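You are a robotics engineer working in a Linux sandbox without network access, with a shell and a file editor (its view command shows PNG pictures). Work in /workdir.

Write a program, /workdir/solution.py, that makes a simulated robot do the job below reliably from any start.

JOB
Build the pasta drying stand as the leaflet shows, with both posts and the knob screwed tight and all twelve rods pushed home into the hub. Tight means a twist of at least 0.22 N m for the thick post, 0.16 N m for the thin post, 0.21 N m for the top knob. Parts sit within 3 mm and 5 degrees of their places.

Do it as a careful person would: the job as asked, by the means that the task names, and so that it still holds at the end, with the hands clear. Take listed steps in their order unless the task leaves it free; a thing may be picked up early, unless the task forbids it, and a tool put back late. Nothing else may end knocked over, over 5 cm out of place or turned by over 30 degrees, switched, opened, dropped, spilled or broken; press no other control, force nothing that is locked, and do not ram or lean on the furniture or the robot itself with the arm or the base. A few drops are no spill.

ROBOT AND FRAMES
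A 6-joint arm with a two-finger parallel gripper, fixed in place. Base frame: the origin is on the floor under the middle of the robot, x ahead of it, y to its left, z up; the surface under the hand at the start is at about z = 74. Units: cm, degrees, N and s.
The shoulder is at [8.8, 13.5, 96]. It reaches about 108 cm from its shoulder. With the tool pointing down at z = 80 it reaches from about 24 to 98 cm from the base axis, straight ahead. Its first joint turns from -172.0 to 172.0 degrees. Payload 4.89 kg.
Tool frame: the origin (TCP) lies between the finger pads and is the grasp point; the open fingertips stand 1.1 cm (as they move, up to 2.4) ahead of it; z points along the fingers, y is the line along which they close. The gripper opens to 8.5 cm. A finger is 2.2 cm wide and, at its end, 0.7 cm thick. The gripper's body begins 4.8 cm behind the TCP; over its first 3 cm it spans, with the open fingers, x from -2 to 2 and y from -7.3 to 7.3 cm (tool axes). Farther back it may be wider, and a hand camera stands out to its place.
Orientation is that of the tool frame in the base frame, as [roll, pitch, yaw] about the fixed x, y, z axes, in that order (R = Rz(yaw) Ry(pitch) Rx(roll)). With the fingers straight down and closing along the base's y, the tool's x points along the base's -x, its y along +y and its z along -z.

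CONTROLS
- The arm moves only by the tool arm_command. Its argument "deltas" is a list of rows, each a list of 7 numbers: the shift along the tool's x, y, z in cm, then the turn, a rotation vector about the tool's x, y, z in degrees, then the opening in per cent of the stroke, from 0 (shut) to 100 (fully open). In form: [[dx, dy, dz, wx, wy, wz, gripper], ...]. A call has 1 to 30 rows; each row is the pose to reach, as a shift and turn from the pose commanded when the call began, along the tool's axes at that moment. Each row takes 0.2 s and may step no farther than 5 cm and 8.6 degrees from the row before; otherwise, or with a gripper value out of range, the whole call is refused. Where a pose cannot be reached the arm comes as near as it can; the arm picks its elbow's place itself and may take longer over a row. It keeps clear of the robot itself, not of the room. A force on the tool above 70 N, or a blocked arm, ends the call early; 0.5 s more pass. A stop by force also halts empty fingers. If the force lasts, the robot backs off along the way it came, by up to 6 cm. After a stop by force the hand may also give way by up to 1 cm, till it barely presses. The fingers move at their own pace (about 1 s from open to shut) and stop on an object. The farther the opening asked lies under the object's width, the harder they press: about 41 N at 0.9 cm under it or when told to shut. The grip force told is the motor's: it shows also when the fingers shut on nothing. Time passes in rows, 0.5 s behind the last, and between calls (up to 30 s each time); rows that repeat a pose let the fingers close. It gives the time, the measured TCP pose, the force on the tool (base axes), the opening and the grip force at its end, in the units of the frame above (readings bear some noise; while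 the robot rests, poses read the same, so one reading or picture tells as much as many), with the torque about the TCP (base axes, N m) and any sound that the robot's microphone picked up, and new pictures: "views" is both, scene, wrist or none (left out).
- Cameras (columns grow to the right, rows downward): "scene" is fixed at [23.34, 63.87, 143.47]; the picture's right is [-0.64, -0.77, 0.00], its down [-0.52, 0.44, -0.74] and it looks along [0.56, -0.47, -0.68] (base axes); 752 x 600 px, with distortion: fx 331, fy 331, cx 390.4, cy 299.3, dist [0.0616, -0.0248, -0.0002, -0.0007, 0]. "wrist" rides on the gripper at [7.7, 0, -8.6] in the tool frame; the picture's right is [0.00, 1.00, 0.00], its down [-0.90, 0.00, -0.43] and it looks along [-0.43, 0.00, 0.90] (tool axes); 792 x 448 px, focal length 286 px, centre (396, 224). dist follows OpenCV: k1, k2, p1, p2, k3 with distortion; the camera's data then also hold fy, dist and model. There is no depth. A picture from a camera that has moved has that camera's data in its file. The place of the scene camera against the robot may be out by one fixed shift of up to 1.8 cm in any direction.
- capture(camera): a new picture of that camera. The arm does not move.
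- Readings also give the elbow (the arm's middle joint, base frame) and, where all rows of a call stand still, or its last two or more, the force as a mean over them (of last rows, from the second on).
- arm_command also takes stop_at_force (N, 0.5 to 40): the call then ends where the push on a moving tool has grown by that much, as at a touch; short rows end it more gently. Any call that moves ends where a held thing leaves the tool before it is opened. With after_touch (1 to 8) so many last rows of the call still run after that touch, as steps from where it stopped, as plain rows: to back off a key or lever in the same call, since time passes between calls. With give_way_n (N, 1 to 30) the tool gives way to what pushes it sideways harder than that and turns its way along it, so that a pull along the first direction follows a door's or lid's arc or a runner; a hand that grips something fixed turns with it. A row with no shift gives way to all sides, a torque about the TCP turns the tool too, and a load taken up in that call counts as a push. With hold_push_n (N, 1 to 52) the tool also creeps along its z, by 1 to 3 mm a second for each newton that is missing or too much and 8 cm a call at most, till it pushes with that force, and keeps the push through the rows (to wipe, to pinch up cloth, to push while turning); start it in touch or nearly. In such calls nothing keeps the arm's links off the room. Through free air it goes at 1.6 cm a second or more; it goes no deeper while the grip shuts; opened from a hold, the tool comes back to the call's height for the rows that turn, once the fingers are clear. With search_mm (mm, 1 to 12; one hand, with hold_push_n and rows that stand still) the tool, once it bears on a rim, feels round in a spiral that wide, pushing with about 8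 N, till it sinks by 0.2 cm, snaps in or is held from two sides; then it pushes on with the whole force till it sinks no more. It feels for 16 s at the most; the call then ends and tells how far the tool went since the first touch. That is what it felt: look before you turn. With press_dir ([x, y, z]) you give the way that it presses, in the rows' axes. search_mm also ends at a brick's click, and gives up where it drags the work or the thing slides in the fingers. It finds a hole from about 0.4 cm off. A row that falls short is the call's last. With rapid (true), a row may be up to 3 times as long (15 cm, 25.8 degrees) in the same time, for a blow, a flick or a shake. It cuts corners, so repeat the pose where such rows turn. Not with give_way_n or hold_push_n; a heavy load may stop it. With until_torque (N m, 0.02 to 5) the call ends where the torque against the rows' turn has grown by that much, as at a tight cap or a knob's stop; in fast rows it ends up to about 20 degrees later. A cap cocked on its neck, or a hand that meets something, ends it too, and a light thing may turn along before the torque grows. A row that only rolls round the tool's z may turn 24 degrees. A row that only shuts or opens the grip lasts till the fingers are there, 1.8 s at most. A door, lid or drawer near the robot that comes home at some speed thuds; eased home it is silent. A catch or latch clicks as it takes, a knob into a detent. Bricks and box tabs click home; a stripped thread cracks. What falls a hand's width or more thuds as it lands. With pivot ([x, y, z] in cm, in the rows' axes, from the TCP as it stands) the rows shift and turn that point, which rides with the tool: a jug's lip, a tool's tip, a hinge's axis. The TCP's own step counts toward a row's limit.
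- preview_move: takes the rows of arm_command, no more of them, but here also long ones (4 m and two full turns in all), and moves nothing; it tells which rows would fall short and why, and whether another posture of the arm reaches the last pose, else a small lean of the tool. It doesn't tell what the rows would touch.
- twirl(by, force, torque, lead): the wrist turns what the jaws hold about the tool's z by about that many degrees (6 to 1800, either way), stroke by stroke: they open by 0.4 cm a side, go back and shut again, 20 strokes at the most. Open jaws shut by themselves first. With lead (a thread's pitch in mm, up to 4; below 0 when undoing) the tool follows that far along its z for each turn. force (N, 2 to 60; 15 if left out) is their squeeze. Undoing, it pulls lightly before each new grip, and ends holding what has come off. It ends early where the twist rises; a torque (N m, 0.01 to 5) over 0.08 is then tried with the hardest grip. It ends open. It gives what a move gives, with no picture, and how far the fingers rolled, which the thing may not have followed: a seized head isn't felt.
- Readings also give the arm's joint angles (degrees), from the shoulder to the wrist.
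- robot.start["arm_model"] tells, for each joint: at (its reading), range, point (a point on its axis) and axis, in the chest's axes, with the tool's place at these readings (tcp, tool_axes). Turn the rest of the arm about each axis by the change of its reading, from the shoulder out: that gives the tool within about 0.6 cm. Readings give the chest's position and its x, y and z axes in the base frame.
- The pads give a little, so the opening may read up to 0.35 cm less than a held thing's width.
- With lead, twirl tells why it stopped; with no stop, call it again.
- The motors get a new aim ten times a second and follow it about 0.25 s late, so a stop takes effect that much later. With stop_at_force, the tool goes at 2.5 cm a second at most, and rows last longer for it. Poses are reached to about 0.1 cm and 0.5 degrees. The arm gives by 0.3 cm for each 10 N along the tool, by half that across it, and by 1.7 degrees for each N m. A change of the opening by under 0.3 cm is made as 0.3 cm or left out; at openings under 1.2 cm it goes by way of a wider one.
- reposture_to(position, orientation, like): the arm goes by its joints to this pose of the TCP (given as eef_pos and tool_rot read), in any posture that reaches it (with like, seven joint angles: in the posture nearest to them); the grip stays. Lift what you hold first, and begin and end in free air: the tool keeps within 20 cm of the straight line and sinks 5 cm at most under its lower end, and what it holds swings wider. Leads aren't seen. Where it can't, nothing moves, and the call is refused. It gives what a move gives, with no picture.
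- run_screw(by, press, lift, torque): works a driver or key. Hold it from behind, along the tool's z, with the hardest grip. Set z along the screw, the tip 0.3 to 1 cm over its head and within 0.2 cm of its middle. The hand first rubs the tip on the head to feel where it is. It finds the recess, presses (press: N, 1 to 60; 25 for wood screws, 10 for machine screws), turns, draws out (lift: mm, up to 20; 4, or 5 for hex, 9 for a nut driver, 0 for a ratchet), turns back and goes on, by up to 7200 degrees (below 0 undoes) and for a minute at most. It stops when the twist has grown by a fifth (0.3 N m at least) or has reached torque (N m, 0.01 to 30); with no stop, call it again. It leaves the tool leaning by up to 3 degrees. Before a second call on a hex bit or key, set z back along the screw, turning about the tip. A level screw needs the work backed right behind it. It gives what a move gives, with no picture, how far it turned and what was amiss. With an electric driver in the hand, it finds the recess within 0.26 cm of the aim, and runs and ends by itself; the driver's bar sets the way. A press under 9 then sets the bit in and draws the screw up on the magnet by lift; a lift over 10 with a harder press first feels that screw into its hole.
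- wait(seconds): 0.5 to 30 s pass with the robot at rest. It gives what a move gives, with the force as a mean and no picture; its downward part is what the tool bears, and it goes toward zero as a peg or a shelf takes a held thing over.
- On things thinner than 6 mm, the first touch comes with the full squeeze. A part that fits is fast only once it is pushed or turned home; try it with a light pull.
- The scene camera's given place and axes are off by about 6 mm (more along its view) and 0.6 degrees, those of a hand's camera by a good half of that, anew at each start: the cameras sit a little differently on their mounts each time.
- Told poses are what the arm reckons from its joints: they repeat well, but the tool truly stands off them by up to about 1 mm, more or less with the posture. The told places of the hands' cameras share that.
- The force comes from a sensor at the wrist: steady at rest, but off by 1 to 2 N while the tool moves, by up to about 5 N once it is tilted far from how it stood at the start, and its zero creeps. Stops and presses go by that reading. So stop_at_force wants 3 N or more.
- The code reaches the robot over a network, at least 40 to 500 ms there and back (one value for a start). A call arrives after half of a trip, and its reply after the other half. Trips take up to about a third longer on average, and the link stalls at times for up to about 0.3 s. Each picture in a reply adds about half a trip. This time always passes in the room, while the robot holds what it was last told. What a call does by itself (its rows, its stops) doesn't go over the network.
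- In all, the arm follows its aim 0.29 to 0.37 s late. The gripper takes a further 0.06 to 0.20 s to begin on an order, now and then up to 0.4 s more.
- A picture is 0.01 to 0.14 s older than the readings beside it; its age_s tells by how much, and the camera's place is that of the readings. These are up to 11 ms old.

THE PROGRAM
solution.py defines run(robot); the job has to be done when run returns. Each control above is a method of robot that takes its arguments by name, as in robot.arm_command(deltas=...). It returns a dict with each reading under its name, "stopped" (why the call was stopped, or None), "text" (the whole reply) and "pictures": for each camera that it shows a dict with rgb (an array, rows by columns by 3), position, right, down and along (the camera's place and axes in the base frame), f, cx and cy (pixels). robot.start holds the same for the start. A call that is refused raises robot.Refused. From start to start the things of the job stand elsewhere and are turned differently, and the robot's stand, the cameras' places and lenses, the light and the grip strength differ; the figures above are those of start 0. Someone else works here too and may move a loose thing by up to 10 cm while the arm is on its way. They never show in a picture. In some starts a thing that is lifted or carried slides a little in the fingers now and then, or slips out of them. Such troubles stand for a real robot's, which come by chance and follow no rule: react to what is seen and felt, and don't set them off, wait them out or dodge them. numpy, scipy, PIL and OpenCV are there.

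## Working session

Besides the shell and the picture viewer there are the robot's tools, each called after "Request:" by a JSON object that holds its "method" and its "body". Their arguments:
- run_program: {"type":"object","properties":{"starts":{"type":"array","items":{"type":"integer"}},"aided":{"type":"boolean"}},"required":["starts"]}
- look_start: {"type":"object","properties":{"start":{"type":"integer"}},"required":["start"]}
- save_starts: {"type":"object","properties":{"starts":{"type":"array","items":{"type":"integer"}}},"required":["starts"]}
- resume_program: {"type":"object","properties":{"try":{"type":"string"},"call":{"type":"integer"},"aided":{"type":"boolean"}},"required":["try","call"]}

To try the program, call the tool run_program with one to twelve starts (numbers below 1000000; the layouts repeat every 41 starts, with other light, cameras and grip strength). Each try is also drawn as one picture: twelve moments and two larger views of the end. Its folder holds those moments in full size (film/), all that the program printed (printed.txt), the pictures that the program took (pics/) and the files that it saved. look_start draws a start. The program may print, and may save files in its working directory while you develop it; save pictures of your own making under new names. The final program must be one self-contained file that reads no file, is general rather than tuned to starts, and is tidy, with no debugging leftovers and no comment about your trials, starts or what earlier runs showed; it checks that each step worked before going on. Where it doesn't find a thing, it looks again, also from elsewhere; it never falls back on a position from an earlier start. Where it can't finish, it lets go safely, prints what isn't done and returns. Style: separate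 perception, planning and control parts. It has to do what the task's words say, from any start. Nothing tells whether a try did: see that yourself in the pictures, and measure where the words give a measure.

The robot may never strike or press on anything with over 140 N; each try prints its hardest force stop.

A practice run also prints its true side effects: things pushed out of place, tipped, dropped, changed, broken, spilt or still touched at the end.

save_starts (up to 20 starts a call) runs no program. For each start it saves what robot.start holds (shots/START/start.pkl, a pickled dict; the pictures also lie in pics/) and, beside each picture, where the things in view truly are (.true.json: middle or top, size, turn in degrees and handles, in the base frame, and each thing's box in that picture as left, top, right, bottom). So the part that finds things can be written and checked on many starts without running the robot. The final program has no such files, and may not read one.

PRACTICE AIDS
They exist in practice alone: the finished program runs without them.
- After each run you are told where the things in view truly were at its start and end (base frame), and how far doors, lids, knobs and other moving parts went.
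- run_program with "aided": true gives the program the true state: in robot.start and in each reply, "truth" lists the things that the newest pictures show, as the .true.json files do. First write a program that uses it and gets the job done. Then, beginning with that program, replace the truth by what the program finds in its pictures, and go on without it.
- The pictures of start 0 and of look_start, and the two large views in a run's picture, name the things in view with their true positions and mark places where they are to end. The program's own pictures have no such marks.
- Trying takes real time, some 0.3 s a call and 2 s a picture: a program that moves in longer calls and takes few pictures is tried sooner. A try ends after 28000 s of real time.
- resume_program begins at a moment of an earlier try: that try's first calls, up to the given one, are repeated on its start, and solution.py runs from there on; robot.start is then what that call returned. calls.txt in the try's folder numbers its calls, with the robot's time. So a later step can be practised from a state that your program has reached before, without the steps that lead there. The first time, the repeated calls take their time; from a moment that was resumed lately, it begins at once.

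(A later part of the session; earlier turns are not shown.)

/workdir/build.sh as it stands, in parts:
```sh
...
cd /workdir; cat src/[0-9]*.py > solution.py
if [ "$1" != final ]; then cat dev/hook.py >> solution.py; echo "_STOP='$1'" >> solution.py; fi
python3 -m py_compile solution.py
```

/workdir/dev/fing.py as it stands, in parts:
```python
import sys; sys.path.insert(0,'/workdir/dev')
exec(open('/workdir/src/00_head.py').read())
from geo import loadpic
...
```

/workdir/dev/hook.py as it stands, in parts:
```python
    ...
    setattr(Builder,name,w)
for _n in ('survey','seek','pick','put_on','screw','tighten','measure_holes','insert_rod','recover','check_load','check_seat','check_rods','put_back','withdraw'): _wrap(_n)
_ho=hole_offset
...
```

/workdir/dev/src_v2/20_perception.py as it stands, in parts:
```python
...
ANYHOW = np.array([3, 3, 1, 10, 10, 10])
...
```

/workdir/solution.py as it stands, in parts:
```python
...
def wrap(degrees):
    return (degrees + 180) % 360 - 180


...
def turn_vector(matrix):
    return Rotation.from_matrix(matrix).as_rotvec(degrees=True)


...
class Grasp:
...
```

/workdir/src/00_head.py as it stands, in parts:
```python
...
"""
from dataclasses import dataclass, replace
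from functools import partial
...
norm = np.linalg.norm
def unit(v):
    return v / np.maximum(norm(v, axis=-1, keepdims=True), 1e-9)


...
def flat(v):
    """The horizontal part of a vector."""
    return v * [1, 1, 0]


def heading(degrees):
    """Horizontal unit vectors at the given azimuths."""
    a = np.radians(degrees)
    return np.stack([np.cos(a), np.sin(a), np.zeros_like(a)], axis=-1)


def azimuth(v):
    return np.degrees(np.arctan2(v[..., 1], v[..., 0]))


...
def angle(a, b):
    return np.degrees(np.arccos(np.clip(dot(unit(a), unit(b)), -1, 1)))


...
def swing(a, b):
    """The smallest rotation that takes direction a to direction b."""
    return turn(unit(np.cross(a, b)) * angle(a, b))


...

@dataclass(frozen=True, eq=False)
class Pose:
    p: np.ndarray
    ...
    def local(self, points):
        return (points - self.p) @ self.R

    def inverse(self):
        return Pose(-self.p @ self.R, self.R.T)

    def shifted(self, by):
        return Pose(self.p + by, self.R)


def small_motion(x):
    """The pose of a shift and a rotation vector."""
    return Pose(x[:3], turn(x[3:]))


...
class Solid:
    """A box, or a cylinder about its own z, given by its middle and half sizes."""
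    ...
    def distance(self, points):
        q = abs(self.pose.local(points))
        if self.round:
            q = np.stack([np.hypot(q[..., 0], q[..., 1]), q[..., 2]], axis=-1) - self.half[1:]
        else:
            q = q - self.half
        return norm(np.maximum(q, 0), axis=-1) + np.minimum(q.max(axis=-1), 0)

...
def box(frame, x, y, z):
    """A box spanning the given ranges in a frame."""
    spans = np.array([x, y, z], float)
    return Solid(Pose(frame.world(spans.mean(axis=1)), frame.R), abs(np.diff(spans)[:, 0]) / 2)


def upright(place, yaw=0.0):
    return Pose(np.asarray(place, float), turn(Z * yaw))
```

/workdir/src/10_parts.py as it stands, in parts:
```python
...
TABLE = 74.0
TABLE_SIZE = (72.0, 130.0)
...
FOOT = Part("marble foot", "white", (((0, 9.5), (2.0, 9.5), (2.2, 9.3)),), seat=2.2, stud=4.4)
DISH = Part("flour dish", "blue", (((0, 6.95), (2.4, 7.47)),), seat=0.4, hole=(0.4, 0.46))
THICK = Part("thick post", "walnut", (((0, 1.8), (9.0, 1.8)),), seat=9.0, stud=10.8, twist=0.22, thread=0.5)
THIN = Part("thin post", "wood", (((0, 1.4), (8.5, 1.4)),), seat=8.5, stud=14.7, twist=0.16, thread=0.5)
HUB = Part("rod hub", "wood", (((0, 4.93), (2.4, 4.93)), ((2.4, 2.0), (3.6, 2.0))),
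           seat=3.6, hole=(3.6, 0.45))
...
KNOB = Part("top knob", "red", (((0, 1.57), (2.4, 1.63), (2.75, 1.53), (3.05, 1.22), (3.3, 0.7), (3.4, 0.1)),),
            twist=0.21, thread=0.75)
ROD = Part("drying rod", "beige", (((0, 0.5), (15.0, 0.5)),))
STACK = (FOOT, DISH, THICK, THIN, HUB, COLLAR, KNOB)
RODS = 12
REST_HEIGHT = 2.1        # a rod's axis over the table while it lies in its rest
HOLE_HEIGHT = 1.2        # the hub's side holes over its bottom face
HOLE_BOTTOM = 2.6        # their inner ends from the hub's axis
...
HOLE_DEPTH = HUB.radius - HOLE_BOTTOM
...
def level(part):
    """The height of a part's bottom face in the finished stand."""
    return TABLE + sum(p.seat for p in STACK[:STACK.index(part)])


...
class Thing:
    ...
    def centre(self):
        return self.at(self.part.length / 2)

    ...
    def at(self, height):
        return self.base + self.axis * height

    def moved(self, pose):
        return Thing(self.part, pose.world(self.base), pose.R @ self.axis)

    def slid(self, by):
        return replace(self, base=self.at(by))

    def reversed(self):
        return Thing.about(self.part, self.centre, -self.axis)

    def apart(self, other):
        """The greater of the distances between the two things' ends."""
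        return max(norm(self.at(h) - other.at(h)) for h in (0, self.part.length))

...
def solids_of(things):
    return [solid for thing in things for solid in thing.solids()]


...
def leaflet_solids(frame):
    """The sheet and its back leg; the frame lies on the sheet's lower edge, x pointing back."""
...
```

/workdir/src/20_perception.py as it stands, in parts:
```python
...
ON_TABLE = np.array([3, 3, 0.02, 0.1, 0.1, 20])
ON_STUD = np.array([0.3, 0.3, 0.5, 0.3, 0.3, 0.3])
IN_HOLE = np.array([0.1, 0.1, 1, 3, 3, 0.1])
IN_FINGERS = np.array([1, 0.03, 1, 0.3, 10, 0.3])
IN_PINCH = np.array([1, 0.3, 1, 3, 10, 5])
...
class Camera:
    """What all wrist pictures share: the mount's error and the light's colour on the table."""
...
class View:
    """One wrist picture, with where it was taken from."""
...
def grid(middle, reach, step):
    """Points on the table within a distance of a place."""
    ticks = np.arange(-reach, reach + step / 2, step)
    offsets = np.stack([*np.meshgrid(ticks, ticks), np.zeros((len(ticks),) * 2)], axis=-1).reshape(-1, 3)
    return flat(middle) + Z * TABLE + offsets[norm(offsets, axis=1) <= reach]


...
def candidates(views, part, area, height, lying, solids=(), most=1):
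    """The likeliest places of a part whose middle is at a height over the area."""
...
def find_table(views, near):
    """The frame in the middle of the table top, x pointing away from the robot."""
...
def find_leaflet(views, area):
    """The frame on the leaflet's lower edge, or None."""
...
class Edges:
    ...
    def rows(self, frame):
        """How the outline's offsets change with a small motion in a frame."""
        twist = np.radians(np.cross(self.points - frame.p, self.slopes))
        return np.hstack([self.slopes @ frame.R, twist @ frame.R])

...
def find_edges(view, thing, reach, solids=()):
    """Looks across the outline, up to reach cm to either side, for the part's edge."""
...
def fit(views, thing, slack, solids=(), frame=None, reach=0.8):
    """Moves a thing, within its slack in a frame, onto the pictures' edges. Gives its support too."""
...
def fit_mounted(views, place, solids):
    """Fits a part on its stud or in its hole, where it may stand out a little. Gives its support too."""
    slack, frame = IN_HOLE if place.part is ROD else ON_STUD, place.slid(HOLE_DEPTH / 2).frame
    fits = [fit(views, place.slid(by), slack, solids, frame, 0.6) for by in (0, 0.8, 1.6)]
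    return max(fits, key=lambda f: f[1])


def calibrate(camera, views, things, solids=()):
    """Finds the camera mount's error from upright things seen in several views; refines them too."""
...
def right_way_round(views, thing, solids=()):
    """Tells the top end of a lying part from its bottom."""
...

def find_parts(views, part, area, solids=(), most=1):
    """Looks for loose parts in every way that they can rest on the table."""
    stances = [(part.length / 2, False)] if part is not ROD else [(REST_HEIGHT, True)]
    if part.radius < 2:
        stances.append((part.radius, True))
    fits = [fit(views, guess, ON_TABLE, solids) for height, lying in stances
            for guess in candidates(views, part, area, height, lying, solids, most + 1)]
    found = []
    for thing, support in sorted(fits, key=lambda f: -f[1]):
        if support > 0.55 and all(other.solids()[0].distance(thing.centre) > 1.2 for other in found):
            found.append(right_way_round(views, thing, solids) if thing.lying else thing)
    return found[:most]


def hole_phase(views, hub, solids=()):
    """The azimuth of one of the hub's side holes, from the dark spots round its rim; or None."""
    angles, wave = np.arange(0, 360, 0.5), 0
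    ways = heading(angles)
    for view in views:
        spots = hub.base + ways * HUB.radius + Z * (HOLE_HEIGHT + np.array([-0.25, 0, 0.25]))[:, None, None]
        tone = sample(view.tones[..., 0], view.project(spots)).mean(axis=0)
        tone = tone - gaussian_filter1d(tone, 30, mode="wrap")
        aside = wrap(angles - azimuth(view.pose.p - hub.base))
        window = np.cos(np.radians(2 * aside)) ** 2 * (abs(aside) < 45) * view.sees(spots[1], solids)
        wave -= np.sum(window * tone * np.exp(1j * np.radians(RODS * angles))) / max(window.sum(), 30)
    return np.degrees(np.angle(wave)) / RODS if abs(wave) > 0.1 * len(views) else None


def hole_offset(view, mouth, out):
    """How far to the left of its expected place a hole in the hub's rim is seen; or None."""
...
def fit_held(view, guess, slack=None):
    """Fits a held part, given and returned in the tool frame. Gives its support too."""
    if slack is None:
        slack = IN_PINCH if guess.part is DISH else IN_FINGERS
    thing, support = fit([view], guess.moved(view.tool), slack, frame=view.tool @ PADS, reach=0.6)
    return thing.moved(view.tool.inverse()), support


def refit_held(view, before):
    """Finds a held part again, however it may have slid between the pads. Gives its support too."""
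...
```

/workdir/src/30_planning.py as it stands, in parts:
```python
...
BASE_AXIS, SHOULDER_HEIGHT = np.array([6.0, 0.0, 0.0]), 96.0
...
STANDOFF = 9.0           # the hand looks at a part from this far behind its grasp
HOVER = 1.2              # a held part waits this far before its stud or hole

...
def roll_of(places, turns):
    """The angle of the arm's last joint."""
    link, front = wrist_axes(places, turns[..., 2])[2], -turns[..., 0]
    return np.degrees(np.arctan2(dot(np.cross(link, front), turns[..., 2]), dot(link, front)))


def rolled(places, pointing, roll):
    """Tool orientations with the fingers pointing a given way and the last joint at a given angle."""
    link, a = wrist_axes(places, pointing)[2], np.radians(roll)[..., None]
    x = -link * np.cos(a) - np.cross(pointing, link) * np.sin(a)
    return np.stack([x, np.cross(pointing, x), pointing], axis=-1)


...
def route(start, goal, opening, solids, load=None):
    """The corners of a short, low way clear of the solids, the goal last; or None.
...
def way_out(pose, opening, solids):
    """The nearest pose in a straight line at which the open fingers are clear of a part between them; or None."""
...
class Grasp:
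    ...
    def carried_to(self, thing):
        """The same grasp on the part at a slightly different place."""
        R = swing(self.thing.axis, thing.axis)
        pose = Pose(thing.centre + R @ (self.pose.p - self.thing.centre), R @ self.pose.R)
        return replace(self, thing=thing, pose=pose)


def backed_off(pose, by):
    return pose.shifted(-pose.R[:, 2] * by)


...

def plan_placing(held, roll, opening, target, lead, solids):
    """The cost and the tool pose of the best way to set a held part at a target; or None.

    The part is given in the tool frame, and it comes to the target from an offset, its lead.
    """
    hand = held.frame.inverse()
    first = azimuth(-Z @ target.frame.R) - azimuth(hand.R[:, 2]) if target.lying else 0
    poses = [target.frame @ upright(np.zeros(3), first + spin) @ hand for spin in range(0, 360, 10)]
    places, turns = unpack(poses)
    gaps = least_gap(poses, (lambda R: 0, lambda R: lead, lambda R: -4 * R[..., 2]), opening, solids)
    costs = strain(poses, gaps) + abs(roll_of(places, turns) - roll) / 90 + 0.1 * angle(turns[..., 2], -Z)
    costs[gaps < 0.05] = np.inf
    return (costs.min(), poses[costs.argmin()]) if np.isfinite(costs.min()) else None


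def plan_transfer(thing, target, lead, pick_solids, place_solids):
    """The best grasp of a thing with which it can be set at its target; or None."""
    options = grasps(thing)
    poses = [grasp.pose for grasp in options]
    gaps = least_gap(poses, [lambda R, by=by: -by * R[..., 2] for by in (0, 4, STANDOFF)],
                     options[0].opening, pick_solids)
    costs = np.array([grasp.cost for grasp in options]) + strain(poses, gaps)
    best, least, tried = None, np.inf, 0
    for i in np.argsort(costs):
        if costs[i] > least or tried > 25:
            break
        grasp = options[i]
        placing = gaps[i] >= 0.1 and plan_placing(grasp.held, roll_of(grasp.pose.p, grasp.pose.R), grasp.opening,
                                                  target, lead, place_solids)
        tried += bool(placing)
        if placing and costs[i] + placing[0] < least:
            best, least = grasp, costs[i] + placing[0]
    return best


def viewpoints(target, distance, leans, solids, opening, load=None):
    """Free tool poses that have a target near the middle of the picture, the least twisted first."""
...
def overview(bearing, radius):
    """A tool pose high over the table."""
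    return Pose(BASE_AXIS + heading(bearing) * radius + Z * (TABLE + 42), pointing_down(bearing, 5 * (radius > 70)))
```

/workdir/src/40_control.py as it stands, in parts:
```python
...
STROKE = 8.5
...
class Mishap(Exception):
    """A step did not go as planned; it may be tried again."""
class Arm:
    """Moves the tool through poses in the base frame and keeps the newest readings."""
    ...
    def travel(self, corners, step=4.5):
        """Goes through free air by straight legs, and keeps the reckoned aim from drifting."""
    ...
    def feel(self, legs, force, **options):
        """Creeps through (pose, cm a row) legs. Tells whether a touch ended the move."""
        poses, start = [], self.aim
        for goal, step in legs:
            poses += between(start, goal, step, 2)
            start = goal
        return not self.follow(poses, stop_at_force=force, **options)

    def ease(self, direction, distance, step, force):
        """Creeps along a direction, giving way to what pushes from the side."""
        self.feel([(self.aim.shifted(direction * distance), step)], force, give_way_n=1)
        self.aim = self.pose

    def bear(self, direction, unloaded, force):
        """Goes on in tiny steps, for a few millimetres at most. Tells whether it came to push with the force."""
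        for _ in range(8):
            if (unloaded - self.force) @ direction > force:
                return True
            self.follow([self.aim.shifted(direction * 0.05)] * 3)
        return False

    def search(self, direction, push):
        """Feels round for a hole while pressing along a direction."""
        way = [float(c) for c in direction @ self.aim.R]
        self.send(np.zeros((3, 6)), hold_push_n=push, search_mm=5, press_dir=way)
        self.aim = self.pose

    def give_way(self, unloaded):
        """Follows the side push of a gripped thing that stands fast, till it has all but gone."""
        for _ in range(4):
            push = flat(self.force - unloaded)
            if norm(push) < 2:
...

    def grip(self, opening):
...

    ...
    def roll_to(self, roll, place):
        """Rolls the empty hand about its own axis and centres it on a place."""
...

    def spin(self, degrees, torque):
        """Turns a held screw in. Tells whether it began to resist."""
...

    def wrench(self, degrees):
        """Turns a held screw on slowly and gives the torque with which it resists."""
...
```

```bash
cd /workdir && cat > /tmp/ed.py <<'EOF'
def sub(p,old,new,cnt=1):
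    s=open(p).read(); assert s.count(old)>=1,(p,old); open(p,'w').write(s.replace(old,new) if cnt==0 else s.replace(old,new,cnt))
def between(p,a,b,new):
    s=open(p).read(); i=s.index(a); j=s.index(b,i) if b else len(s); open(p,'w').write(s[:i]+new+s[j:])
EOF
cp /tmp/ed.py dev/ed.py && PYTHONPATH=dev python3 - <<'EOF'
from ed import *
p='src/10_parts.py'
sub(p,'''@dataclass(frozen=True, eq=False)
class Thing:''','''def stud_end(part):
    """The height of the stud's end over which a part goes."""
    return max(level(below) + below.stud for below in STACK[:STACK.index(part)])


@dataclass(frozen=True, eq=False)
class Thing:''')
p='src/30_planning.py'
between(p,'def plan_placing(','    hand = held.frame','''def lead_of(target):
    """The shift from a part's place in the stand to where it waits just clear of its stud or hole."""
    return target.axis * (HOVER + (HOLE_DEPTH if target.part is ROD else stud_end(target.part) - level(target.part)))


def plan_placing(held, roll, opening, target, solids):
    """The cost and the tool pose of the best way to set a part, given in the tool frame, at a target; or None."""
''')
sub(p,"lambda R: lead, lambda R: -4 * R[..., 2])","lambda R: lead_of(target), lambda R: -LET_GO * R[..., 2])")
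sub(p,"def plan_transfer(thing, target, lead, pick_solids","def plan_transfer(thing, target, pick_solids")
sub(p,"target, lead, place_solids)","target, place_solids)")
sub(p,"HOVER = 1.2 ","LET_GO = 4.0             # it draws back this far from a part that it has set in place\nHOVER = 1.2 ")
p='src/20_perception.py'
sub(p,"IN_HOLE =","ANYHOW = np.array([3, 3, 1, 10, 10, 20])\nIN_HOLE =")
between(p,'def find_parts(','def hole_phase','''def find_parts(views, part, area, solids=(), most=1, fallen=False):
    """Looks for loose parts in every way that they can rest on the table or, if fallen, on low things."""
    stances = [(part.length / 2, False)] if part is not ROD else [(REST_HEIGHT, True)]
    if part.radius < 2:
        stances.append((part.radius, True))
    if fallen:
        stances += [(height + rise, lying) for height, lying in stances for rise in (1.2, 2.5)]
    fits = [fit(views, guess, ANYHOW if fallen else ON_TABLE, solids) for height, lying in stances
            for guess in candidates(views, part, area, height, lying, solids, most + 1)]
    found = []
    for thing, support in sorted(fits, key=lambda f: -f[1]):
        if support > 0.55 and all(other.solids()[0].distance(thing.centre) > 0.4 for other in found):
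            found.append(right_way_round(views, thing, solids) if thing.lying else thing)
    return found[:most]


''')
EOF
cat > src/50_job.py <<'EOF'
# =============================================================================
# Job
# =============================================================================

ATTEMPTS = 6
ROD_NUDGES = ((0, 0), (0, 0.15), (0, -0.15), (0.2, 0), (-0.2, 0))     # sideways and up


class Stuck(Exception):
    """The job cannot be finished."""


class Scene:
    """What is known of the table and the things on it."""

    def __init__(self):
        self.fixed = [Solid(upright(BASE_AXIS + Z * 50), np.array([13, 13, 50]), True)]
        self.rests = []
        self.table = None
        self.loose = []
        self.foot = None
        self.built = [FOOT]
        self.tight = set()
        self.phase = None      # the azimuth of the hub's first hole
        self.filled = set()

    def set_table(self, table):
        self.table = table
        deep, wide = np.array(TABLE_SIZE) / 2
        self.fixed.append(box(table, (deep, deep + 50), (-wide - 100, wide + 100), (-TABLE, 150)))

    def add(self, thing):
        self.loose.append(thing)
        if thing.part is ROD and abs(thing.centre[2] - TABLE - REST_HEIGHT) < 0.15:
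            cradle = upright(thing.centre, azimuth(thing.axis))
            self.rests.append(box(cradle, (-5.6, 5.6), (-2.7, 2.7), (-REST_HEIGHT, 0.1)))

    def forget(self, thing):
        self.loose = [other for other in self.loose if other is not thing]

    def take_off(self, part):
        self.built.remove(part)
        self.tight.discard(part)

    def all(self, part):
        return [thing for thing in self.loose if thing.part is part]

    def mounted(self, part):
        return Thing(part, flat(self.foot) + Z * level(part), Z)

    def rod_in(self, hole):
        out = heading(self.phase + hole * 360 / RODS)
        return Thing(ROD, self.mounted(HUB).at(HOLE_HEIGHT) + out * HOLE_BOTTOM, out)

    def stand(self):
        if self.foot is None:
            return []
        stack = [self.mounted(part).slid(0 if part in self.tight else part.thread) for part in self.built]
        return stack + [self.rod_in(hole) for hole in self.filled]

    def above(self, part):
        """The solids of the stand that come after a part."""
        return solids_of(self.stand()[STACK.index(part) + 1:])

    def solids(self, but=None, rests=True):
        things = [thing for thing in self.loose if thing is not but] + self.stand()
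        return self.fixed + self.rests * rests + solids_of(things)

    def screens(self):
        """The tall things that can hide a part."""
        return self.fixed + self.above(DISH)

    def area(self, near=None, reach=80.0, rests=True):
        """Points on the table top, all over it or near a place, with or without those under the rod rests."""
        points = grid(self.table.p if near is None else near, reach, 0.5)
        points = points[np.all(abs(self.table.local(points)[:, :2]) < np.array(TABLE_SIZE) / 2 + 1, axis=1)]
        for rest in [] if rests else self.rests:
            points = points[rest.distance(points) > 0.1]
        return points

    def missing(self):
        """What is left to do, in words."""
        steps = [f"{part.name} not on" for part in STACK if part not in self.built]
        steps += [f"{part.name} not tight" for part in self.built if part.twist and part not in self.tight]
        return steps + [f"{RODS - len(self.filled)} rods not home"] * (len(self.filled) < RODS)


@dataclass
class Load:
    """A part in the hand, in the tool frame, as it was taken up and as it is now."""
    grasp: Grasp
    taken: Thing
    seemed: Thing        # how the camera alone placed it then
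    now: Thing


class Builder:
    def __init__(self, robot):
        self.camera = Camera()
        self.arm = Arm(robot, self.camera)
        self.scene = Scene()
        self.load = None
        self.hole = None     # the hole that is being filled

    def target(self, part):
        return self.scene.rod_in(self.hole) if part is ROD else self.scene.mounted(part)

    # ---- getting about ------------------------------------------------------

    def go(self, goal, opening=None):
        """Takes the hand, and what it holds, to a pose by a free way. The fingers narrow first and widen last."""
        arm, scene = self.arm, self.scene
        held = self.load and self.load.now
        top = [box(scene.table, (-100, 100), (-100, 100), (-10, 0))] if scene.table else []
        corners = route(arm.aim, goal, arm.width, scene.solids() + top, held)
        if corners is None:
            raise Mishap("there is no free way")
        arm.opening = min(arm.opening, opening or STROKE)
        arm.travel(corners, 3.5 if held else 4.5)
        if norm(arm.pose.p - goal.p) > 1.5:
            raise Mishap("the arm fell short")
        if opening and opening > arm.opening:
            arm.grip(opening)

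    def draw_back(self):
        """Takes the open fingers straight off whatever is between them."""
        out = way_out(self.arm.aim, self.arm.width, self.scene.solids())
        if out:
            self.arm.travel([out], 2)

    def past_load(self, view):
        """Notes that the held part hides some of a picture."""
        if self.load:
            view.hand += self.load.now.moved(view.tool).solids()
        return view

    def look_from(self, poses, most):
        """Pictures from some of the poses, skipping those that can't be reached."""
        views = []
        for pose in poses:
            try:
                self.go(pose, None if self.load else STROKE)
            except Mishap:
                if self.load:
                    self.check_grip()
                continue
            views.append(self.past_load(self.arm.look()))
            if len(views) == most:
                break
        return views

    def look_over(self, place, sides, radius):
        """Pictures from high up, at some angles to either side of a place's bearing."""
        return self.look_from([overview(azimuth(place - BASE_AXIS) + side, radius) for side in sides], len(sides))

    def look_at(self, target, distance, most, leans=(0, 15, 30), apart=70):
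        """Pictures of a place from different sides."""
        poses = []
        for pose in viewpoints(target, distance, leans, self.scene.solids(), STROKE, self.load and self.load.now):
            if all(angle(flat(pose.R[:, 0]), flat(other.R[:, 0])) > apart for other in poses):
                poses.append(pose)
        return self.look_from(poses, most)

    def look_closely(self, target, distance, most, **options):
        views = self.look_at(target, distance, most, **options) or self.look_at(target, distance + 12, most)
        if not views:
            raise Mishap("no viewpoint can be reached")
        return views

    # ---- finding things -----------------------------------------------------

    def survey(self):
        """Finds the table, the leaflet, the foot and the loose parts."""
        arm, scene = self.arm, self.scene
        start = arm.aim.p
        arm.travel([Pose(flat(start) + Z * max(start[2], TABLE + 40), arm.aim.R)])
        views = self.look_over(start, (0,), 55)
        self.camera.tint = views[0].table[1:]
        views += self.look_over(start, (25, -30), 55)
        middle = find_table(views, start).p
        views += self.look_over(middle, (-15,), 55)
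        scene.set_table(find_table(views, middle))
        views += self.look_over(scene.table.p, (-37, -14, 11, 33), 78)
        leaflet = find_leaflet(views, scene.area()[::4])
        if leaflet is None:
            views += self.look_over(scene.table.p, (40, 20, 0, -20, -40), 42)
            leaflet = find_leaflet(views, scene.area()[::2])
        if leaflet is None:
            raise Stuck("the leaflet was not found")
        scene.fixed += leaflet_solids(leaflet)
        views += self.locate_foot(views)
        for part in (ROD, *STACK[1:]):
            for thing in find_parts(views, part, scene.area(rests=False), scene.fixed, RODS if part is ROD else 1):
                scene.add(thing)

    def locate_foot(self, views):
        """Measures the foot, and the camera's mount by it, from close by. Gives those pictures."""
        scene = self.scene
        for _ in range(3):
            for foot in candidates(views, FOOT, scene.area()[::3], FOOT.length / 2, False, scene.fixed, 2):
                close = self.look_closely(foot.at(FOOT.length), 30, 3)
                for some in (close, close + views):
                    foot, = calibrate(self.camera, some, [foot], scene.fixed)
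                if fit(close, foot, ON_TABLE, scene.fixed, reach=0.4)[1] > 0.5:
                    scene.foot = foot.base
                    return close
                self.camera.error = np.zeros(6)
            views = self.look_over(scene.table.p, (35, 10, -15, -40), 62)
        raise Stuck("the marble foot was not found")

    def seek(self, part, near=None):
        """Looks for a part that isn't where it was, first near a place, then all over the table."""
        scene = self.scene
        rounds = [(lambda: self.look_at(flat(near) + Z * TABLE, 38, 3), near, 25)] * (near is not None)
        rounds += [(lambda: self.look_over(scene.table.p, (50, 20, -10, -40), 50), None, 80),
                   (lambda: self.look_over(scene.table.p, (-37, -14, 11, 33), 78), None, 80),
                   (lambda: self.look_at(scene.foot, 32, 4, leans=(35, 20)), scene.foot, 30)]
        views, known = [], scene.all(part)
        for look, middle, reach in rounds:
            views += look()
            for fallen in (False, True) if views else ():
                area = scene.area(middle, reach, rests=fallen or part is ROD)
                for thing in find_parts(views, part, area, scene.screens(), len(known) + 1, fallen):
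                    if all(other.solids()[0].distance(thing.centre) > 0.4 for other in known):
                        scene.add(thing)
                        return thing
        raise Stuck(f"the {part.name} was not found")

    def stand_in_place(self, view):
        """Whether a picture agrees with where the stand is taken to be."""
        scene = self.scene
        base = scene.mounted(DISH if DISH in scene.built else FOOT)
        screens = scene.fixed + scene.above(base.part)
        if len(find_edges(view, base, 0.1, screens).points) < 25:
            return True
        seen, support = fit([view], base, ON_TABLE, screens)
        return support > 0.35 and seen.apart(base) < 0.6

    def locate_stand(self):
        """Finds the stand again, in case it was moved."""
        scene = self.scene
        base = scene.mounted(DISH if DISH in scene.built else FOOT)
        views = self.look_closely(base.centre, 42, 3)
        seen, support = fit(views, base, ON_TABLE, scene.fixed + scene.above(base.part))
        if support < 0.4 or seen.apart(base) > 0.6:
            guesses = candidates(views, base.part, scene.area(base.base, 15), base.centre[2] - TABLE, False, most=3)
            seen, support = max((fit(views, guess, ON_TABLE) for guess in guesses or [base]), key=lambda f: f[1])
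        if support < 0.4:
            raise Mishap("the stand is out of sight")
        if seen.apart(base) > 0.3:
            scene.foot = flat(seen.base) + Z * TABLE

    def measure_holes(self):
        scene = self.scene
        views = self.look_closely(scene.mounted(HUB).centre, 22, 2, leans=(30, 40), apart=30)
        hub, support = fit(views, scene.mounted(HUB), ON_TABLE, scene.above(HUB), reach=0.5)
        scene.phase = hole_phase(views, hub, scene.above(HUB))
        if scene.phase is None or support < 0.4:
            self.locate_stand()
            raise Mishap("the hub's holes cannot be made out")
        scene.foot = flat(hub.base) + Z * TABLE

    def inspect(self, place):
        """Looks for a part at its place in the stand. Gives it as it is seen, or None."""
        views = self.look_closely(place.centre, 18 + 1.5 * place.part.radius, 2, leans=(25, 35, 10), apart=30)
        seen, support = fit_mounted(views, place, self.scene.screens() if place.part is ROD else ())
        return seen if support > 0.45 else None

    def resight(self, thing, view):
        """Measures a loose thing anew. Gives None, and forgets it, if it has gone."""
        scene = self.scene
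        seen, support = fit([view], thing, ON_TABLE, scene.screens())
        scene.forget(thing)
        if support < 0.55:
            return None
        if seen.lying and seen.part.stud:
            seen = right_way_round([view], seen)
        scene.loose.append(seen)
        return seen

    # ---- taking and holding -------------------------------------------------

    def plan(self, thing):
        scene = self.scene
        return plan_transfer(thing, self.target(thing.part), scene.solids(thing, thing.part is not ROD),
                             scene.solids(thing))

    def pick(self, thing, lift=Z * 2.5):
        """Takes a thing in such a way that it can be set at its place."""
        arm, scene, part = self.arm, self.scene, thing.part
        for _ in range(ATTEMPTS):
            grasp = self.plan(thing)
            if grasp is None:
                raise Stuck(f"the {part.name} is out of reach")
            self.go(backed_off(grasp.pose, STANDOFF), grasp.opening)
            seen = self.resight(thing, arm.look())
            if seen and seen.apart(thing) < 0.8:
                break
            thing = seen or self.seek(part, thing.centre)
        else:
            raise Mishap(f"the {part.name} does not stay put")
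        grasp = grasp.carried_to(seen if seen.axis @ grasp.thing.axis > 0 else seen.reversed())
        arm.travel([backed_off(grasp.pose, STANDOFF - 2)])
        arm.feel([(backed_off(grasp.pose, 1), 0.5), (grasp.pose, 0.25)], 5)
        there, support = fit([arm.look()], grasp.thing, ON_TABLE, scene.screens(), reach=0.5)
        scene.forget(seen)
        if norm(arm.pose.p - grasp.pose.p) > 0.4 or support < 0.4 or there.apart(grasp.thing) > 0.6:
            arm.travel([backed_off(grasp.pose, STANDOFF)])
            self.seek(part, thing.centre)
            raise Mishap(f"the {part.name} is not between the fingers")
        arm.grip(0)
        view = arm.look()
        seemed = fit_held(view, grasp.thing.moved(view.tool.inverse()))[0]
        taken = fit([view], there, ON_TABLE, scene.screens(), reach=0.4)[0].moved(view.tool.inverse())
        taken = seemed if part is DISH else taken
        self.load = Load(grasp, taken, seemed, taken)
        self.check_grip()
        arm.travel([arm.aim.shifted(lift)], 1.5)

    def holds(self):
        return -0.45 < self.arm.width - self.load.grasp.width < 0.4 and self.arm.width > 0.2

    def check_grip(self):
        if not self.holds():
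            raise Mishap(f"the {self.load.now.part.name} is not in the hand")

    def check_load(self, view):
        """Measures how the held part has slid in the fingers. Gives how far since the last look."""
        load, last = self.load, self.load.now
        self.check_grip()
        seems, support = refit_held(view, load.seemed)
        if support < 0.4:
            self.put_back()
            raise Mishap(f"the {last.part.name} cannot be made out in the hand")
        load.now = Thing(seems.part, load.taken.base + seems.base - load.seemed.base,
                         unit(load.taken.axis + seems.axis - load.seemed.axis))
        return load.now.apart(last)

    def bringing(self, target):
        """The tool pose, turned as little as may be, that has the held part at a target."""
        held, turns = self.load.now, self.arm.aim.R
        R = swing(turns @ held.axis, target.axis) @ turns
        return Pose(target.base - R @ held.base, R)

    def present(self):
        """Brings the held part just before its place and gives the picture from there."""
        arm, load, located = self.arm, self.load, False
        for _ in range(ATTEMPTS):
            self.check_grip()
            target = self.target(load.now.part)
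            placing = plan_placing(load.now, arm.roll, load.grasp.opening, target, self.scene.solids())
            if placing is None:
                self.put_back()
                raise Mishap(f"the {target.part.name} cannot reach its place as it is held")
            self.go(placing[1].shifted(lead_of(target)))
            view = arm.look()
            if self.check_load(view) > 0.6:
                continue
            if located or self.stand_in_place(self.past_load(copy(view))):
                return view
            self.locate_stand()
            located = True
        raise Mishap(f"the {target.part.name} keeps sliding in the fingers")

    def release(self, back=LET_GO):
        arm = self.arm
        arm.grip(self.load.grasp.opening)
        self.load = None
        arm.travel([backed_off(arm.aim, back)], 2)

    def put_back(self):
        """Sets the held part down where it was taken from."""
        arm, grasp, held = self.arm, self.load.grasp, self.load.now
        R = swing(grasp.pose.R @ held.axis, grasp.thing.axis) @ grasp.pose.R
        pose = Pose(grasp.thing.base - R @ held.base, R)
        self.go(pose.shifted(Z * 3))
        arm.feel([(pose.shifted(Z * 0.5), 0.4), (pose.shifted(-Z * 0.2), 0.15)], 4)
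        self.release(STANDOFF)
        self.scene.loose.append(grasp.thing)

    # ---- the stack ----------------------------------------------------------

    def mount(self, part):
        """Sets a part on the stand, screws it tight if it has a thread, and checks how it sits."""
        scene = self.scene
        if part not in scene.built:
            self.put_on(part)
        if part.twist and part not in scene.tight:
            self.screw(part)
        seen = self.inspect(scene.mounted(part))
        if seen is None:
            scene.take_off(part)
            raise Mishap(f"the {part.name} is not on the stand")
        if seen.base[2] > level(part) + 0.35:
            scene.tight.discard(part)
            raise Mishap(f"the {part.name} sits too high")

    def put_on(self, part):
        """Takes a part and lowers it over the stud on top of the stand."""
        arm, scene = self.arm, self.scene
        if not self.load:
            self.pick((scene.all(part) or [self.seek(part)])[0])
        self.present()
        seated, stud = self.bringing(scene.mounted(part)), stud_end(part) - level(part)

        def height():
            self.check_grip()
            return arm.pose.p[2] - seated.p[2]

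        arm.travel([seated.shifted(Z * (stud + HOVER - 0.5))], 1)
        arm.feel([(seated.shifted(Z * (stud - 0.5)), 0.2)], 4)
        if height() > stud - 0.4:
            arm.search(-Z, 6)
        if height() > stud - 0.4:
            arm.travel([arm.aim.shifted(Z * 2)], 1)
            raise Mishap(f"the {part.name} did not find the stud")
        for _ in range(4):
            down = Pose(flat(arm.aim.p) + Z * (seated.p[2] + part.thread), seated.R)
            legs = [(down.shifted(Z * 0.5), 0.4)] * int(height() > part.thread + 0.7)
            arm.feel(legs + [(down.shifted(-Z * 0.7), 0.15)], 4)
            if height() < part.thread + 0.3:
                break
        self.release()
        scene.built.append(part)

    def screw(self, part):
        """Runs a threaded part down stroke by stroke and tightens it."""
        arm, scene, width = self.arm, self.scene, 2 * part.radius
        place = scene.mounted(part).at(part.length + {THICK: 0.2, THIN: 2.1, KNOB: -0.6}[part])
        lowest = place[2] - 0.6
        start = Pose(place, rolled(place, -Z, np.array(-160.0)))
        before = way_out(start, width + 1.4, scene.solids())
        if before is None:
            raise Stuck(f"the {part.name} cannot be reached from above")
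        self.go(before, width + 1.4)
        arm.feel([(start, 0.5)], 5)
        for _ in range(14):
            unloaded = arm.force
            arm.grip(width - 0.35)
            if abs(arm.width - width) > 0.5:
                scene.take_off(part)
                raise Mishap(f"the {part.name} is not on its stud")
            arm.give_way(unloaded)
            place = arm.aim.p
            resists = arm.spin(160 - arm.roll, 0.6 * part.twist)
            if not resists:
                arm.give_way(unloaded)
                place = flat(arm.aim.p) + Z * max(arm.aim.p[2], lowest)
            arm.grip(width + 1.0)
            if resists:
                arm.roll_to(-70, place)
                if self.tighten(part):
                    scene.tight.add(part)
                    self.draw_back()
                    return
            arm.roll_to(-160, place)
        raise Stuck(f"the {part.name} does not get tight")

    def tighten(self, part):
        """Turns on with a harder and harder grip, whose slip limits the twist. Tells whether it is tight."""
        arm, width = self.arm, 2 * part.radius
        unloaded, zero = arm.force, arm.twist
        for squeeze in (0.6, 0.85, 1.3, 1.3):
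            arm.grip(width - squeeze)
            twists = []
            for _ in range(4):
                arm.give_way(unloaded)
                twists.append(arm.wrench(6) - zero)
            twist = sorted(twists)[-2]
            if not 0.3 < twist / part.twist < 1.35:
                break
        arm.grip(width + 1.4)
        return twist > 1.1 * part.twist

    # ---- the rods -----------------------------------------------------------

    def fill(self, count):
        """Sets rods in till so many are home."""
        while len(self.scene.filled) < count:
            if not self.load:
                self.pick(self.choose_rod())
            self.insert_rod()

    def choose_rod(self):
        """Gives the rod nearest the stand, for the hole next in the row that leaves the others most room."""
        scene = self.scene
        rods = sorted(scene.all(ROD) or [self.seek(ROD)], key=lambda rod: norm(rod.centre - scene.foot))
        holes = {(hole + side) % RODS for hole in scene.filled for side in (1, -1)} - scene.filled or range(RODS)

        def crowding(hole):
            return sum(np.exp(-norm(flat(scene.rod_in(hole).at(ROD.length) - rod.centre)) / 5) for rod in rods)

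        for rod, self.hole in product(rods, sorted(holes, key=crowding)):
            if self.plan(rod):
                return rod
        raise Stuck("no rod can be brought to the next hole")

    def line_up(self):
        """Brings the held rod before its hole. Gives the tool pose at which it will be home."""
        for _ in range(3):
            view, target = self.present(), self.target(ROD)
            left = np.cross(Z, target.axis)
            aside = hole_offset(view, target.at(HOLE_DEPTH), target.axis)
            if aside is None:
                return self.bringing(target)
            if abs(aside) < 0.4:
                tip = fit_held(view, self.load.now, IN_PINCH)[0].base - self.load.now.base
                return self.bringing(target).shifted(left * (aside - left @ view.tool.R @ tip))
            self.scene.phase += np.degrees(aside / HUB.radius)
        raise Mishap("the hole is not where it should be")

    def insert_rod(self):
        home, out = self.line_up(), self.target(ROD).axis
        for sideways, up in ROD_NUDGES:
            line = home.shifted(np.cross(Z, out) * sideways + Z * up)
            self.arm.travel([line.shifted(out * (HOLE_DEPTH + 0.3))], 1)
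            if self.push_home(line, out):
                self.release()
                self.scene.filled.add(self.hole)
                return
            self.arm.ease(out, HOLE_DEPTH + 0.6 - (self.arm.pose.p - home.p) @ out, 0.15, 8)
        self.arm.travel([home.shifted(out * (HOLE_DEPTH + HOVER))], 1)
        raise Mishap("the rod did not go into its hole")

    def push_home(self, home, out):
        """Pushes the held rod into the hub from just before its hole. Tells whether it bears on the bottom."""
        arm, unloaded = self.arm, self.arm.force

        def short():
            self.check_grip()
            return (arm.pose.p - home.p) @ out

        arm.ease(-out, short() - HOLE_DEPTH + 1.1, 0.05, 6)
        for _ in range(3):
            if short() > HOLE_DEPTH - 0.5:
                break
            arm.ease(-out, short() + 0.3, 0.06, 4)
            if short() < 0.5 and arm.bear(-out, unloaded, 3) and short() < 0.35:
                return True
        return False

    def check_rods(self):
        """Looks at the rods from above and sets in anew any that is not home."""
        scene = self.scene
        for _ in range(4):
            self.fill(RODS)
            views = self.look_closely(scene.mounted(HUB).centre, 30, 3)
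            for self.hole in range(RODS):
                place = self.target(ROD)
                rod, support = fit_mounted(views, place, solids_of(scene.stand()[:len(STACK)]))
                if support < 0.45:
                    scene.filled.remove(self.hole)
                elif (rod.at(ROD.length) - place.at(ROD.length)) @ place.axis > 0.18:
                    scene.filled.remove(self.hole)
                    scene.loose.append(rod)
                    self.pick(rod, lead_of(place))
                    break
            if len(scene.filled) == RODS:
                return
        raise Stuck("a rod does not stay home")

    # ---- the whole ----------------------------------------------------------

    def persist(self, step, *arguments):
        """Runs a step, and again after a mishap."""
        for attempt in range(ATTEMPTS):
            try:
                if attempt:
                    self.recover()
                return step(*arguments)
            except Mishap as mishap:
                print(f"Trying again: {mishap}.")
        raise Stuck("a step failed again and again")

    def let_go(self):
        """Opens the fingers, unless they are open, and draws them back."""
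        arm, load, self.load = self.arm, self.load, None
        if load or arm.opening < arm.width - 0.1:
            arm.grip(max(arm.width + 1.4, load.grasp.opening if load else 0))
        self.draw_back()

    def recover(self):
        """Frees the hand if it holds nothing, and finds a part that it has lost."""
        scene, load, where = self.scene, self.load, self.arm.pose.p
        if load and self.holds():
            return
        self.let_go()
        if load:
            part = load.now.part
            if norm(where - self.target(part).centre) > 14 or not self.inspect(self.target(part)):
                self.seek(part, where)
            elif part is ROD:
                scene.filled.add(self.hole)
            else:
                scene.built.append(part)

    def build(self):
        self.survey()
        for part in STACK[1:]:
            self.persist(self.mount, part)
        self.persist(self.measure_holes)
        for count in range(1, RODS + 1):
            self.persist(self.fill, count)
        self.persist(self.check_rods)

    def withdraw(self):
        """Lets go of whatever is held, on the table if it can, and clears the work."""
        arm = self.arm
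        try:
            if self.load and self.holds():
                self.put_back()
            self.let_go()
            self.go(overview(azimuth(arm.aim.p - BASE_AXIS), 48), STROKE)
        except (Mishap, arm.robot.Refused) as trouble:
            print(f"The hand could not be cleared: {trouble}.")


def run(robot):
    builder = Builder(robot)
    try:
        builder.build()
    except (Stuck, Mishap, robot.Refused) as trouble:
        print(f"Not finished, as {trouble}: {', '.join(builder.scene.missing())}.")
    builder.withdraw()
EOF
PYTHONPATH=dev python3 - <<'EOF'
from ed import *
p='src/50_job.py'
sub(p,"self.past_load(copy(view))","self.past_load(view)")
sub(p,'''        """Notes that the held part hides some of a picture."""
        if self.load:
            view.hand += self.load.now.moved(view.tool).solids()
        return view''','''        """The same picture, but known to be partly hidden by the held part."""
        view = copy(view)
        view.hand = view.hand + (self.load.now.moved(view.tool).solids() if self.load else [])
        return view''')
sub('src/00_head.py',"from dataclasses","from copy import copy\nfrom dataclasses")
p='dev/hook.py'
sub(p,"'check_load','check_seat',","'check_load','inspect','locate_stand',")
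EOF
cat > dev/dry.py <<'EOF'
"""planning-only dry run of the whole job on recorded scenes"""
import sys; from run import *
import lib
G=lib.__dict__
class FakeRobot:
    class Refused(Exception): pass
    start=dict(eef_pos=[55,0,116],tool_rot=[180,0,180],grip_width=8.5)
class FA(Arm):
    def __init__(s): s.robot=FakeRobot; s.aim=overview(-20,55); s.opening=8.5; s.w=8.5; s.rows=0; s.b=None
    pose=property(lambda s:s.aim); width=property(lambda s:s.b.load.grasp.width if s.b.load else max(s.opening,0)); roll=property(lambda s:float(roll_of(s.aim.p,s.aim.R)))
    def send(s,rows,**o):
        s.rows+=len(rows); s.aim=s.aim@small_motion(np.array(rows[-1],float)); return True
    def look(s):
        v=View.__new__(View); v.hand=[]; v.tool=s.aim; return v
STAT={}
for nm in('detour','ramble'):
    def mk(nm,f):
        def w(*a):
            t=time.time(); r=f(*a); k=nm+str(a[2].keywords['near'])+('+' if r else '-'); STAT[k]=STAT.get(k,0)+1; return r
        return w
    G[nm]=mk(nm,G[nm])
def dry(sc,phase,verbose=False):
    b=Builder.__new__(Builder); b.scene=sc; b.arm=a=FA(); a.b=b; b.load=None; b.hole=None; notes=[]
    def pick(t):
        g=b.plan(t)
        if g is None: raise Stuck('no grasp '+t.part.name)
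        b.go(backed_off(g.pose,STANDOFF),g.opening); a.aim=g.pose; sc.forget(t); b.load=Load(g,g.held,g.held,g.held); a.opening=0; a.aim=a.aim.shifted(Z*2.5)
    def place():
        t=b.target(b.load.now.part); pl=plan_placing(b.load.now,a.roll,b.load.grasp.opening,t,sc.solids())
        if pl is None: raise Stuck('no placing')
        b.go(pl[1].shifted(lead_of(t))); a.aim=pl[1]; b.release(); return pl[1]
    step=''
    try:
        for part in STACK[1:]:
            step=part.name; pick(sc.all(part)[0]); place(); sc.built.append(part)
            if part.twist:
                step+=' screw'; w=2*part.radius; p=sc.mounted(part).at(part.length+{THICK:.2,THIN:2.1,KNOB:-.6}[part]); st=Pose(p,rolled(p,-Z,np.array(-160.)))
                bf=way_out(st,w+1.4,sc.solids())
                if bf is None: raise Stuck('no way in')
                if abs(bf.p[2]-p[2])<1: notes.append(part.name+' sideways')
                b.go(bf,w+1.4); a.aim=Pose(p,rolled(p,-Z,np.array(np.random.uniform(-46,26)))); sc.tight.add(part)
                if way_out(a.aim,w+1.4,sc.solids()) is None: notes.append('no way out')
                b.draw_back()
            step=part.name+' inspect'; n=len(b.look_closely(sc.mounted(part).centre,18+1.5*part.radius,2,leans=(25,35,10),apart=30))
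            if n<2: notes.append(step+' %d'%n)
        step='holes'; n=len(b.look_closely(sc.mounted(HUB).centre,22,2,leans=(30,40),apart=30)); sc.phase=phase
        if n<2: notes.append(step+' %d'%n)
        for i in range(12):
            step='rod %d'%i; pick(b.choose_rod()); ld=b.load; p=place(); sc.filled.add(b.hole)
            bank=np.degrees(np.arcsin(p.R[2,1]))
            if abs(bank)>3 or ld.now.axis[0]<0: notes.append('h%d b%.0f%s'%(b.hole,bank,'F'*int(ld.now.axis[0]<0)))
        step='final'; n=len(b.look_closely(sc.mounted(HUB).centre,30,3))
        if n<3: notes.append(step+' %d'%n)
        b.withdraw()
    except (Stuck,Mishap) as e: notes.append('FAILED at %s: %s'%(step,e))
    return notes,a.rows
if __name__=='__main__':
    for d in sys.argv[1:]:
        STAT.clear(); t0=time.time(); r=Run(d); n,rows=dry(r.scene(),np.random.uniform(-15,15)); print(d[-8:],'%.0fs'%(time.time()-t0),rows,STAT,n,flush=True)
EOF
./build.sh all && cd dev && (python3 dry.py runs/023_start{32,0,1,2,5,6} > /tmp/a.txt 2>&1 & python3 dry.py runs/023_start{28,7,8,9,10,20} > /tmp/b.txt 2>&1; wait; cat /tmp/a.txt /tmp/b.txt)
```

```text
_start32 20s 1005 {'detour0+': 52, 'detour0-': 3, 'detour8+': 2, 'detour8-': 1, 'ramble8+': 1} ['top knob sideways', 'h10 b-30', 'h11 b30', 'h9 b-20', 'h0 b40', 'h8 b-10', 'h1 b10', 'final 1']
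3_start0 19s 1002 {'detour0+': 56, 'detour0-': 1, 'detour8+': 1} ['h10 b10']
3_start1 23s 1071 {'detour0+': 55, 'detour0-': 2, 'detour8+': 2} ['h11 b30']
3_start2 13s 1035 {'detour0+': 56, 'detour0-': 1, 'detour8+': 1} ['h9 b20', 'h10 b10', 'h11 b-10']
3_start5 16s 1080 {'detour0+': 56, 'detour0-': 1, 'detour8+': 1} ['h10 b10']
3_start6 18s 1028 {'detour0+': 56, 'detour0-': 1, 'detour8+': 1} ['h10 b30']
_start28 21s 1000 {'detour0+': 54, 'detour0-': 3, 'detour8+': 2, 'detour8-': 1, 'ramble8+': 1} ['h10 b30F', 'h11 b-40F']
3_start7 21s 1074 {'detour0+': 56, 'detour0-': 1, 'detour8+': 1} ['h10 b-30']
3_start8 21s 1029 {'detour0+': 56, 'detour0-': 1, 'detour8+': 1} ['h10 b10', 'h11 b-0F']
3_start9 21s 1071 {'detour0+': 56, 'detour0-': 1, 'detour8+': 1} ['h10 b-40']
_start10 18s 1027 {'detour0+': 56, 'detour0-': 1, 'detour8+': 1} ['h11 b40']
_start20 17s 1045 {'detour0+': 56, 'detour0-': 1, 'detour8+': 1} ['h11 b-20']
```

```bash
cd /workdir && sed -n 259,266p runs/023_start7/calls.txt; cat > dev/exp_rod.py <<'EOF'

def _f(v): return np.array2string(np.asarray(v,float),precision=2,suppress_small=True,separator=',').replace(' ','')
def run(robot):
    b=Builder(robot); arm=b.arm; arm.opening=0; sc=b.scene
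    b.camera.error=np.array(ERR); b.camera.tint=np.array(TINT)
    sc.foot=np.array([52.83,-30.36,74.]); sc.phase=-2.87; sc.built=list(STACK); sc.tight={THICK,THIN,KNOB}; b.hole=11
    held=Thing(ROD,np.array([-6.35,-0.04,1.36]),X); b.load=Load(Grasp(held,Pose(np.zeros(3),np.eye(3)),2.2,1.0,0),held,held,held)
    t=b.target(ROD); out=t.axis; left=np.cross(Z,out); B=np.array([out,left,Z]); home=b.bringing(t)
    snd=Arm.send
    def s(self,rows,**o):
        r=snd(self,rows,**o); print('   ',len(rows),'pos',_f(B@(arm.pose.p-home.p)),'rot',_f(B@turn_vector(arm.pose.R@home.R.T)),'F',_f(B@arm.force),arm.width,(arm.reply['stopped'] or '')[:20]); return r
    Arm.send=s
    def see(tag):
        v=arm.look(); r,sup=fit_mounted([v],t,solids_of(sc.stand())); print(tag,'yaw %.1f droop %.1f sup %.2f'%(wrap(azimuth(r.axis)-azimuth(out)),np.degrees(r.axis[2]),sup),_f(B@(r.centre-t.centre)))
    arm.travel([home.shifted(out*(HOLE_DEPTH+0.3))],1)
    print(b.push_home(home,out)); see('home')
    for w in (1.3,1.6,2.2): arm.grip(w); see('open')
    for k in range(4): arm.travel([backed_off(arm.aim,1)],2); see('back')
    arm.travel([arm.aim.shifted(Z*8)],2); see('up')
EOF
python3 - <<'EOF'
import pickle
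s=pickle.load(open('/workdir/runs/023_start7/scene.pkl','rb'))
open('/workdir/dev/exp_rod.py','a').write('ERR=%s\nTINT=%s\n'%(list(map(float,s['error'])),list(map(float,s['tint']))))
EOF
cat src/[0-5]*.py dev/exp_rod.py > solution.py
```

```text
259 543.1 s capture
260 544.7 s arm_command
261 548.9 s arm_command
262 549.0 s capture
263 550.3 s arm_command
264 555.4 s arm_command
265 557.0 s arm_command
266 558.4 s arm_command
```

Request:
{"method": "resume_program", "body": {"try": "runs/023_start7", "call": 261}}

```text
start 7: the program ran to its end; ended at 581 s after 23 calls; force stops 0; side effects: none; picture: runs/028_start7/film.png
truly, at the start (base frame, cm): marble foot middle [52.9, -30.5, 76.2], turned 97.0 degrees; flour dish middle [95.6, -19.5, 75.2], turned 114.0 degrees; rod hub middle [53.1, -80.7, 75.8], turned 91.0 degrees; brass collar middle [71.0, -38.9, 74.5], turned -54.0 degrees; drying rod middle [84.2, -3.5, 76.1], turned -80.0 degrees; drying rod middle [81.1, -4.1, 76.1], turned -80.0 degrees; drying rod middle [77.9, -4.7, 76.1], turned -80.0 degrees; drying rod middle [74.8, -5.2, 76.1], turned -80.0 degrees; drying rod middle [71.6, -5.8, 76.1], turned -80.0 degrees; drying rod middle [68.5, -6.3, 76.1], turned -80.0 degrees; drying rod middle [33.3, -45.3, 76.1], turned -23.0 degrees; drying rod middle [32.1, -48.2, 76.1], turned -23.0 degrees; drying rod middle [30.8, -51.2, 76.1], turned -23.0 degrees; drying rod middle [29.6, -54.1, 76.1], turned -23.0 degrees; drying rod middle [28.3, -57.1, 76.1], turned -23.0 degrees; drying rod middle [27.1, -60.0, 76.1], turned -23.0 degrees
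truly, at the end (base frame, cm): marble foot middle [52.9, -30.4, 76.2], turned 97.0 degrees; flour dish middle [52.9, -30.4, 77.4], turned 94.0 degrees; rod hub middle [52.9, -30.5, 95.9], turned 117.0 degrees; brass collar middle [52.9, -30.4, 98.2], turned -60.0 degrees; drying rod middle [84.2, -3.5, 76.1], turned -80.0 degrees; drying rod middle [81.1, -4.1, 76.1], turned -80.0 degrees; drying rod middle [77.9, -4.7, 76.1], turned -80.0 degrees; drying rod middle [74.8, -5.2, 76.1], turned -80.0 degrees; drying rod middle [71.6, -5.8, 76.1], turned -80.0 degrees; drying rod middle [68.5, -6.3, 76.1], turned -80.0 degrees; drying rod middle [61.4, -35.9, 95.1], turned -32.0 degrees; drying rod middle [32.1, -48.2, 76.1], turned -23.0 degrees; drying rod middle [30.8, -51.2, 76.1], turned -23.0 degrees; drying rod middle [29.6, -54.1, 76.1], turned -23.0 degrees; drying rod middle [28.3, -57.1, 76.1], turned -23.0 degrees; drying rod middle [27.1, -60.0, 76.1], turned -23.0 degrees
    2 pos [2.62,0.02,-0.03] rot [0.,-0.,0.07] F [0.12,0.55,-0.2] 0.96 
    28 pos [1.26,0.02,-0.02] rot [-0.1,0.7,0.07] F [-0.63,0.43,0.1] 0.96 
    27 pos [0.28,0.07,-0.09] rot [-0.3,1.1,0.17] F [0.5,-0.03,0.6] 0.96 
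    3 pos [0.17,0.08,-0.12] rot [-0.41,1.7,0.58] F [1.28,0.23,0.2] 0.96 
    3 pos [0.18,0.07,-0.12] rot [-0.41,1.6,0.48] F [0.56,0.24,0.1] 0.96 
    3 pos [0.16,0.06,-0.09] rot [-0.41,1.4,0.47] F [4.34,0.66,0.3] 0.96 
True
home yaw 0.4 droop -0.9 sup 0.81 [0.1,0.02,-0.1]
    2 pos [0.16,0.06,-0.09] rot [-0.41,1.3,0.47] F [0.06,0.28,0.4] 1.36 
open yaw 0.5 droop -1.3 sup 0.84 [0.11,0.02,-0.13]
    2 pos [0.16,0.06,-0.09] rot [-0.41,1.3,0.47] F [0.17,0.47,0.6] 1.64 
open yaw 0.5 droop -1.3 sup 0.84 [0.11,0.03,-0.13]
    2 pos [0.16,0.06,-0.09] rot [-0.41,1.3,0.47] F [0.17,0.47,0.5] 2.24 
open yaw 0.5 droop -1.3 sup 0.89 [0.11,0.03,-0.13]
    2 pos [0.1,-0.11,0.88] rot [-0.41,1.3,0.47] F [-0.17,-0.11,-0.4] 2.24 
back yaw 0.5 droop -1.2 sup 0.88 [0.09,0.06,-0.12]
    2 pos [0.1,-0.27,1.79] rot [-0.41,1.3,0.47] F [-0.11,0.17,0.6] 2.24 
back yaw 0.5 droop -1.0 sup 0.98 [0.1,0.05,-0.09]
    2 pos [0.15,-0.51,2.84] rot [-0.41,1.3,0.47] F [-0.47,-0.19,-0.5] 2.24 
back yaw 0.4 droop -1.0 sup 0.98 [0.1,0.04,-0.1]
    2 pos [0.16,-0.62,3.81] rot [-0.41,1.3,0.47] F [-0.25,-0.16,0.] 2.24 
back yaw 0.4 droop -0.9 sup 0.98 [0.09,0.07,-0.09]
    5 pos [0.2,-0.62,11.86] rot [-0.41,1.3,0.47] F [-0.16,0.25,-0.1] 2.24 
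up yaw 0.4 droop -0.1 sup 0.98 [0.08,0.04,-0.]
```

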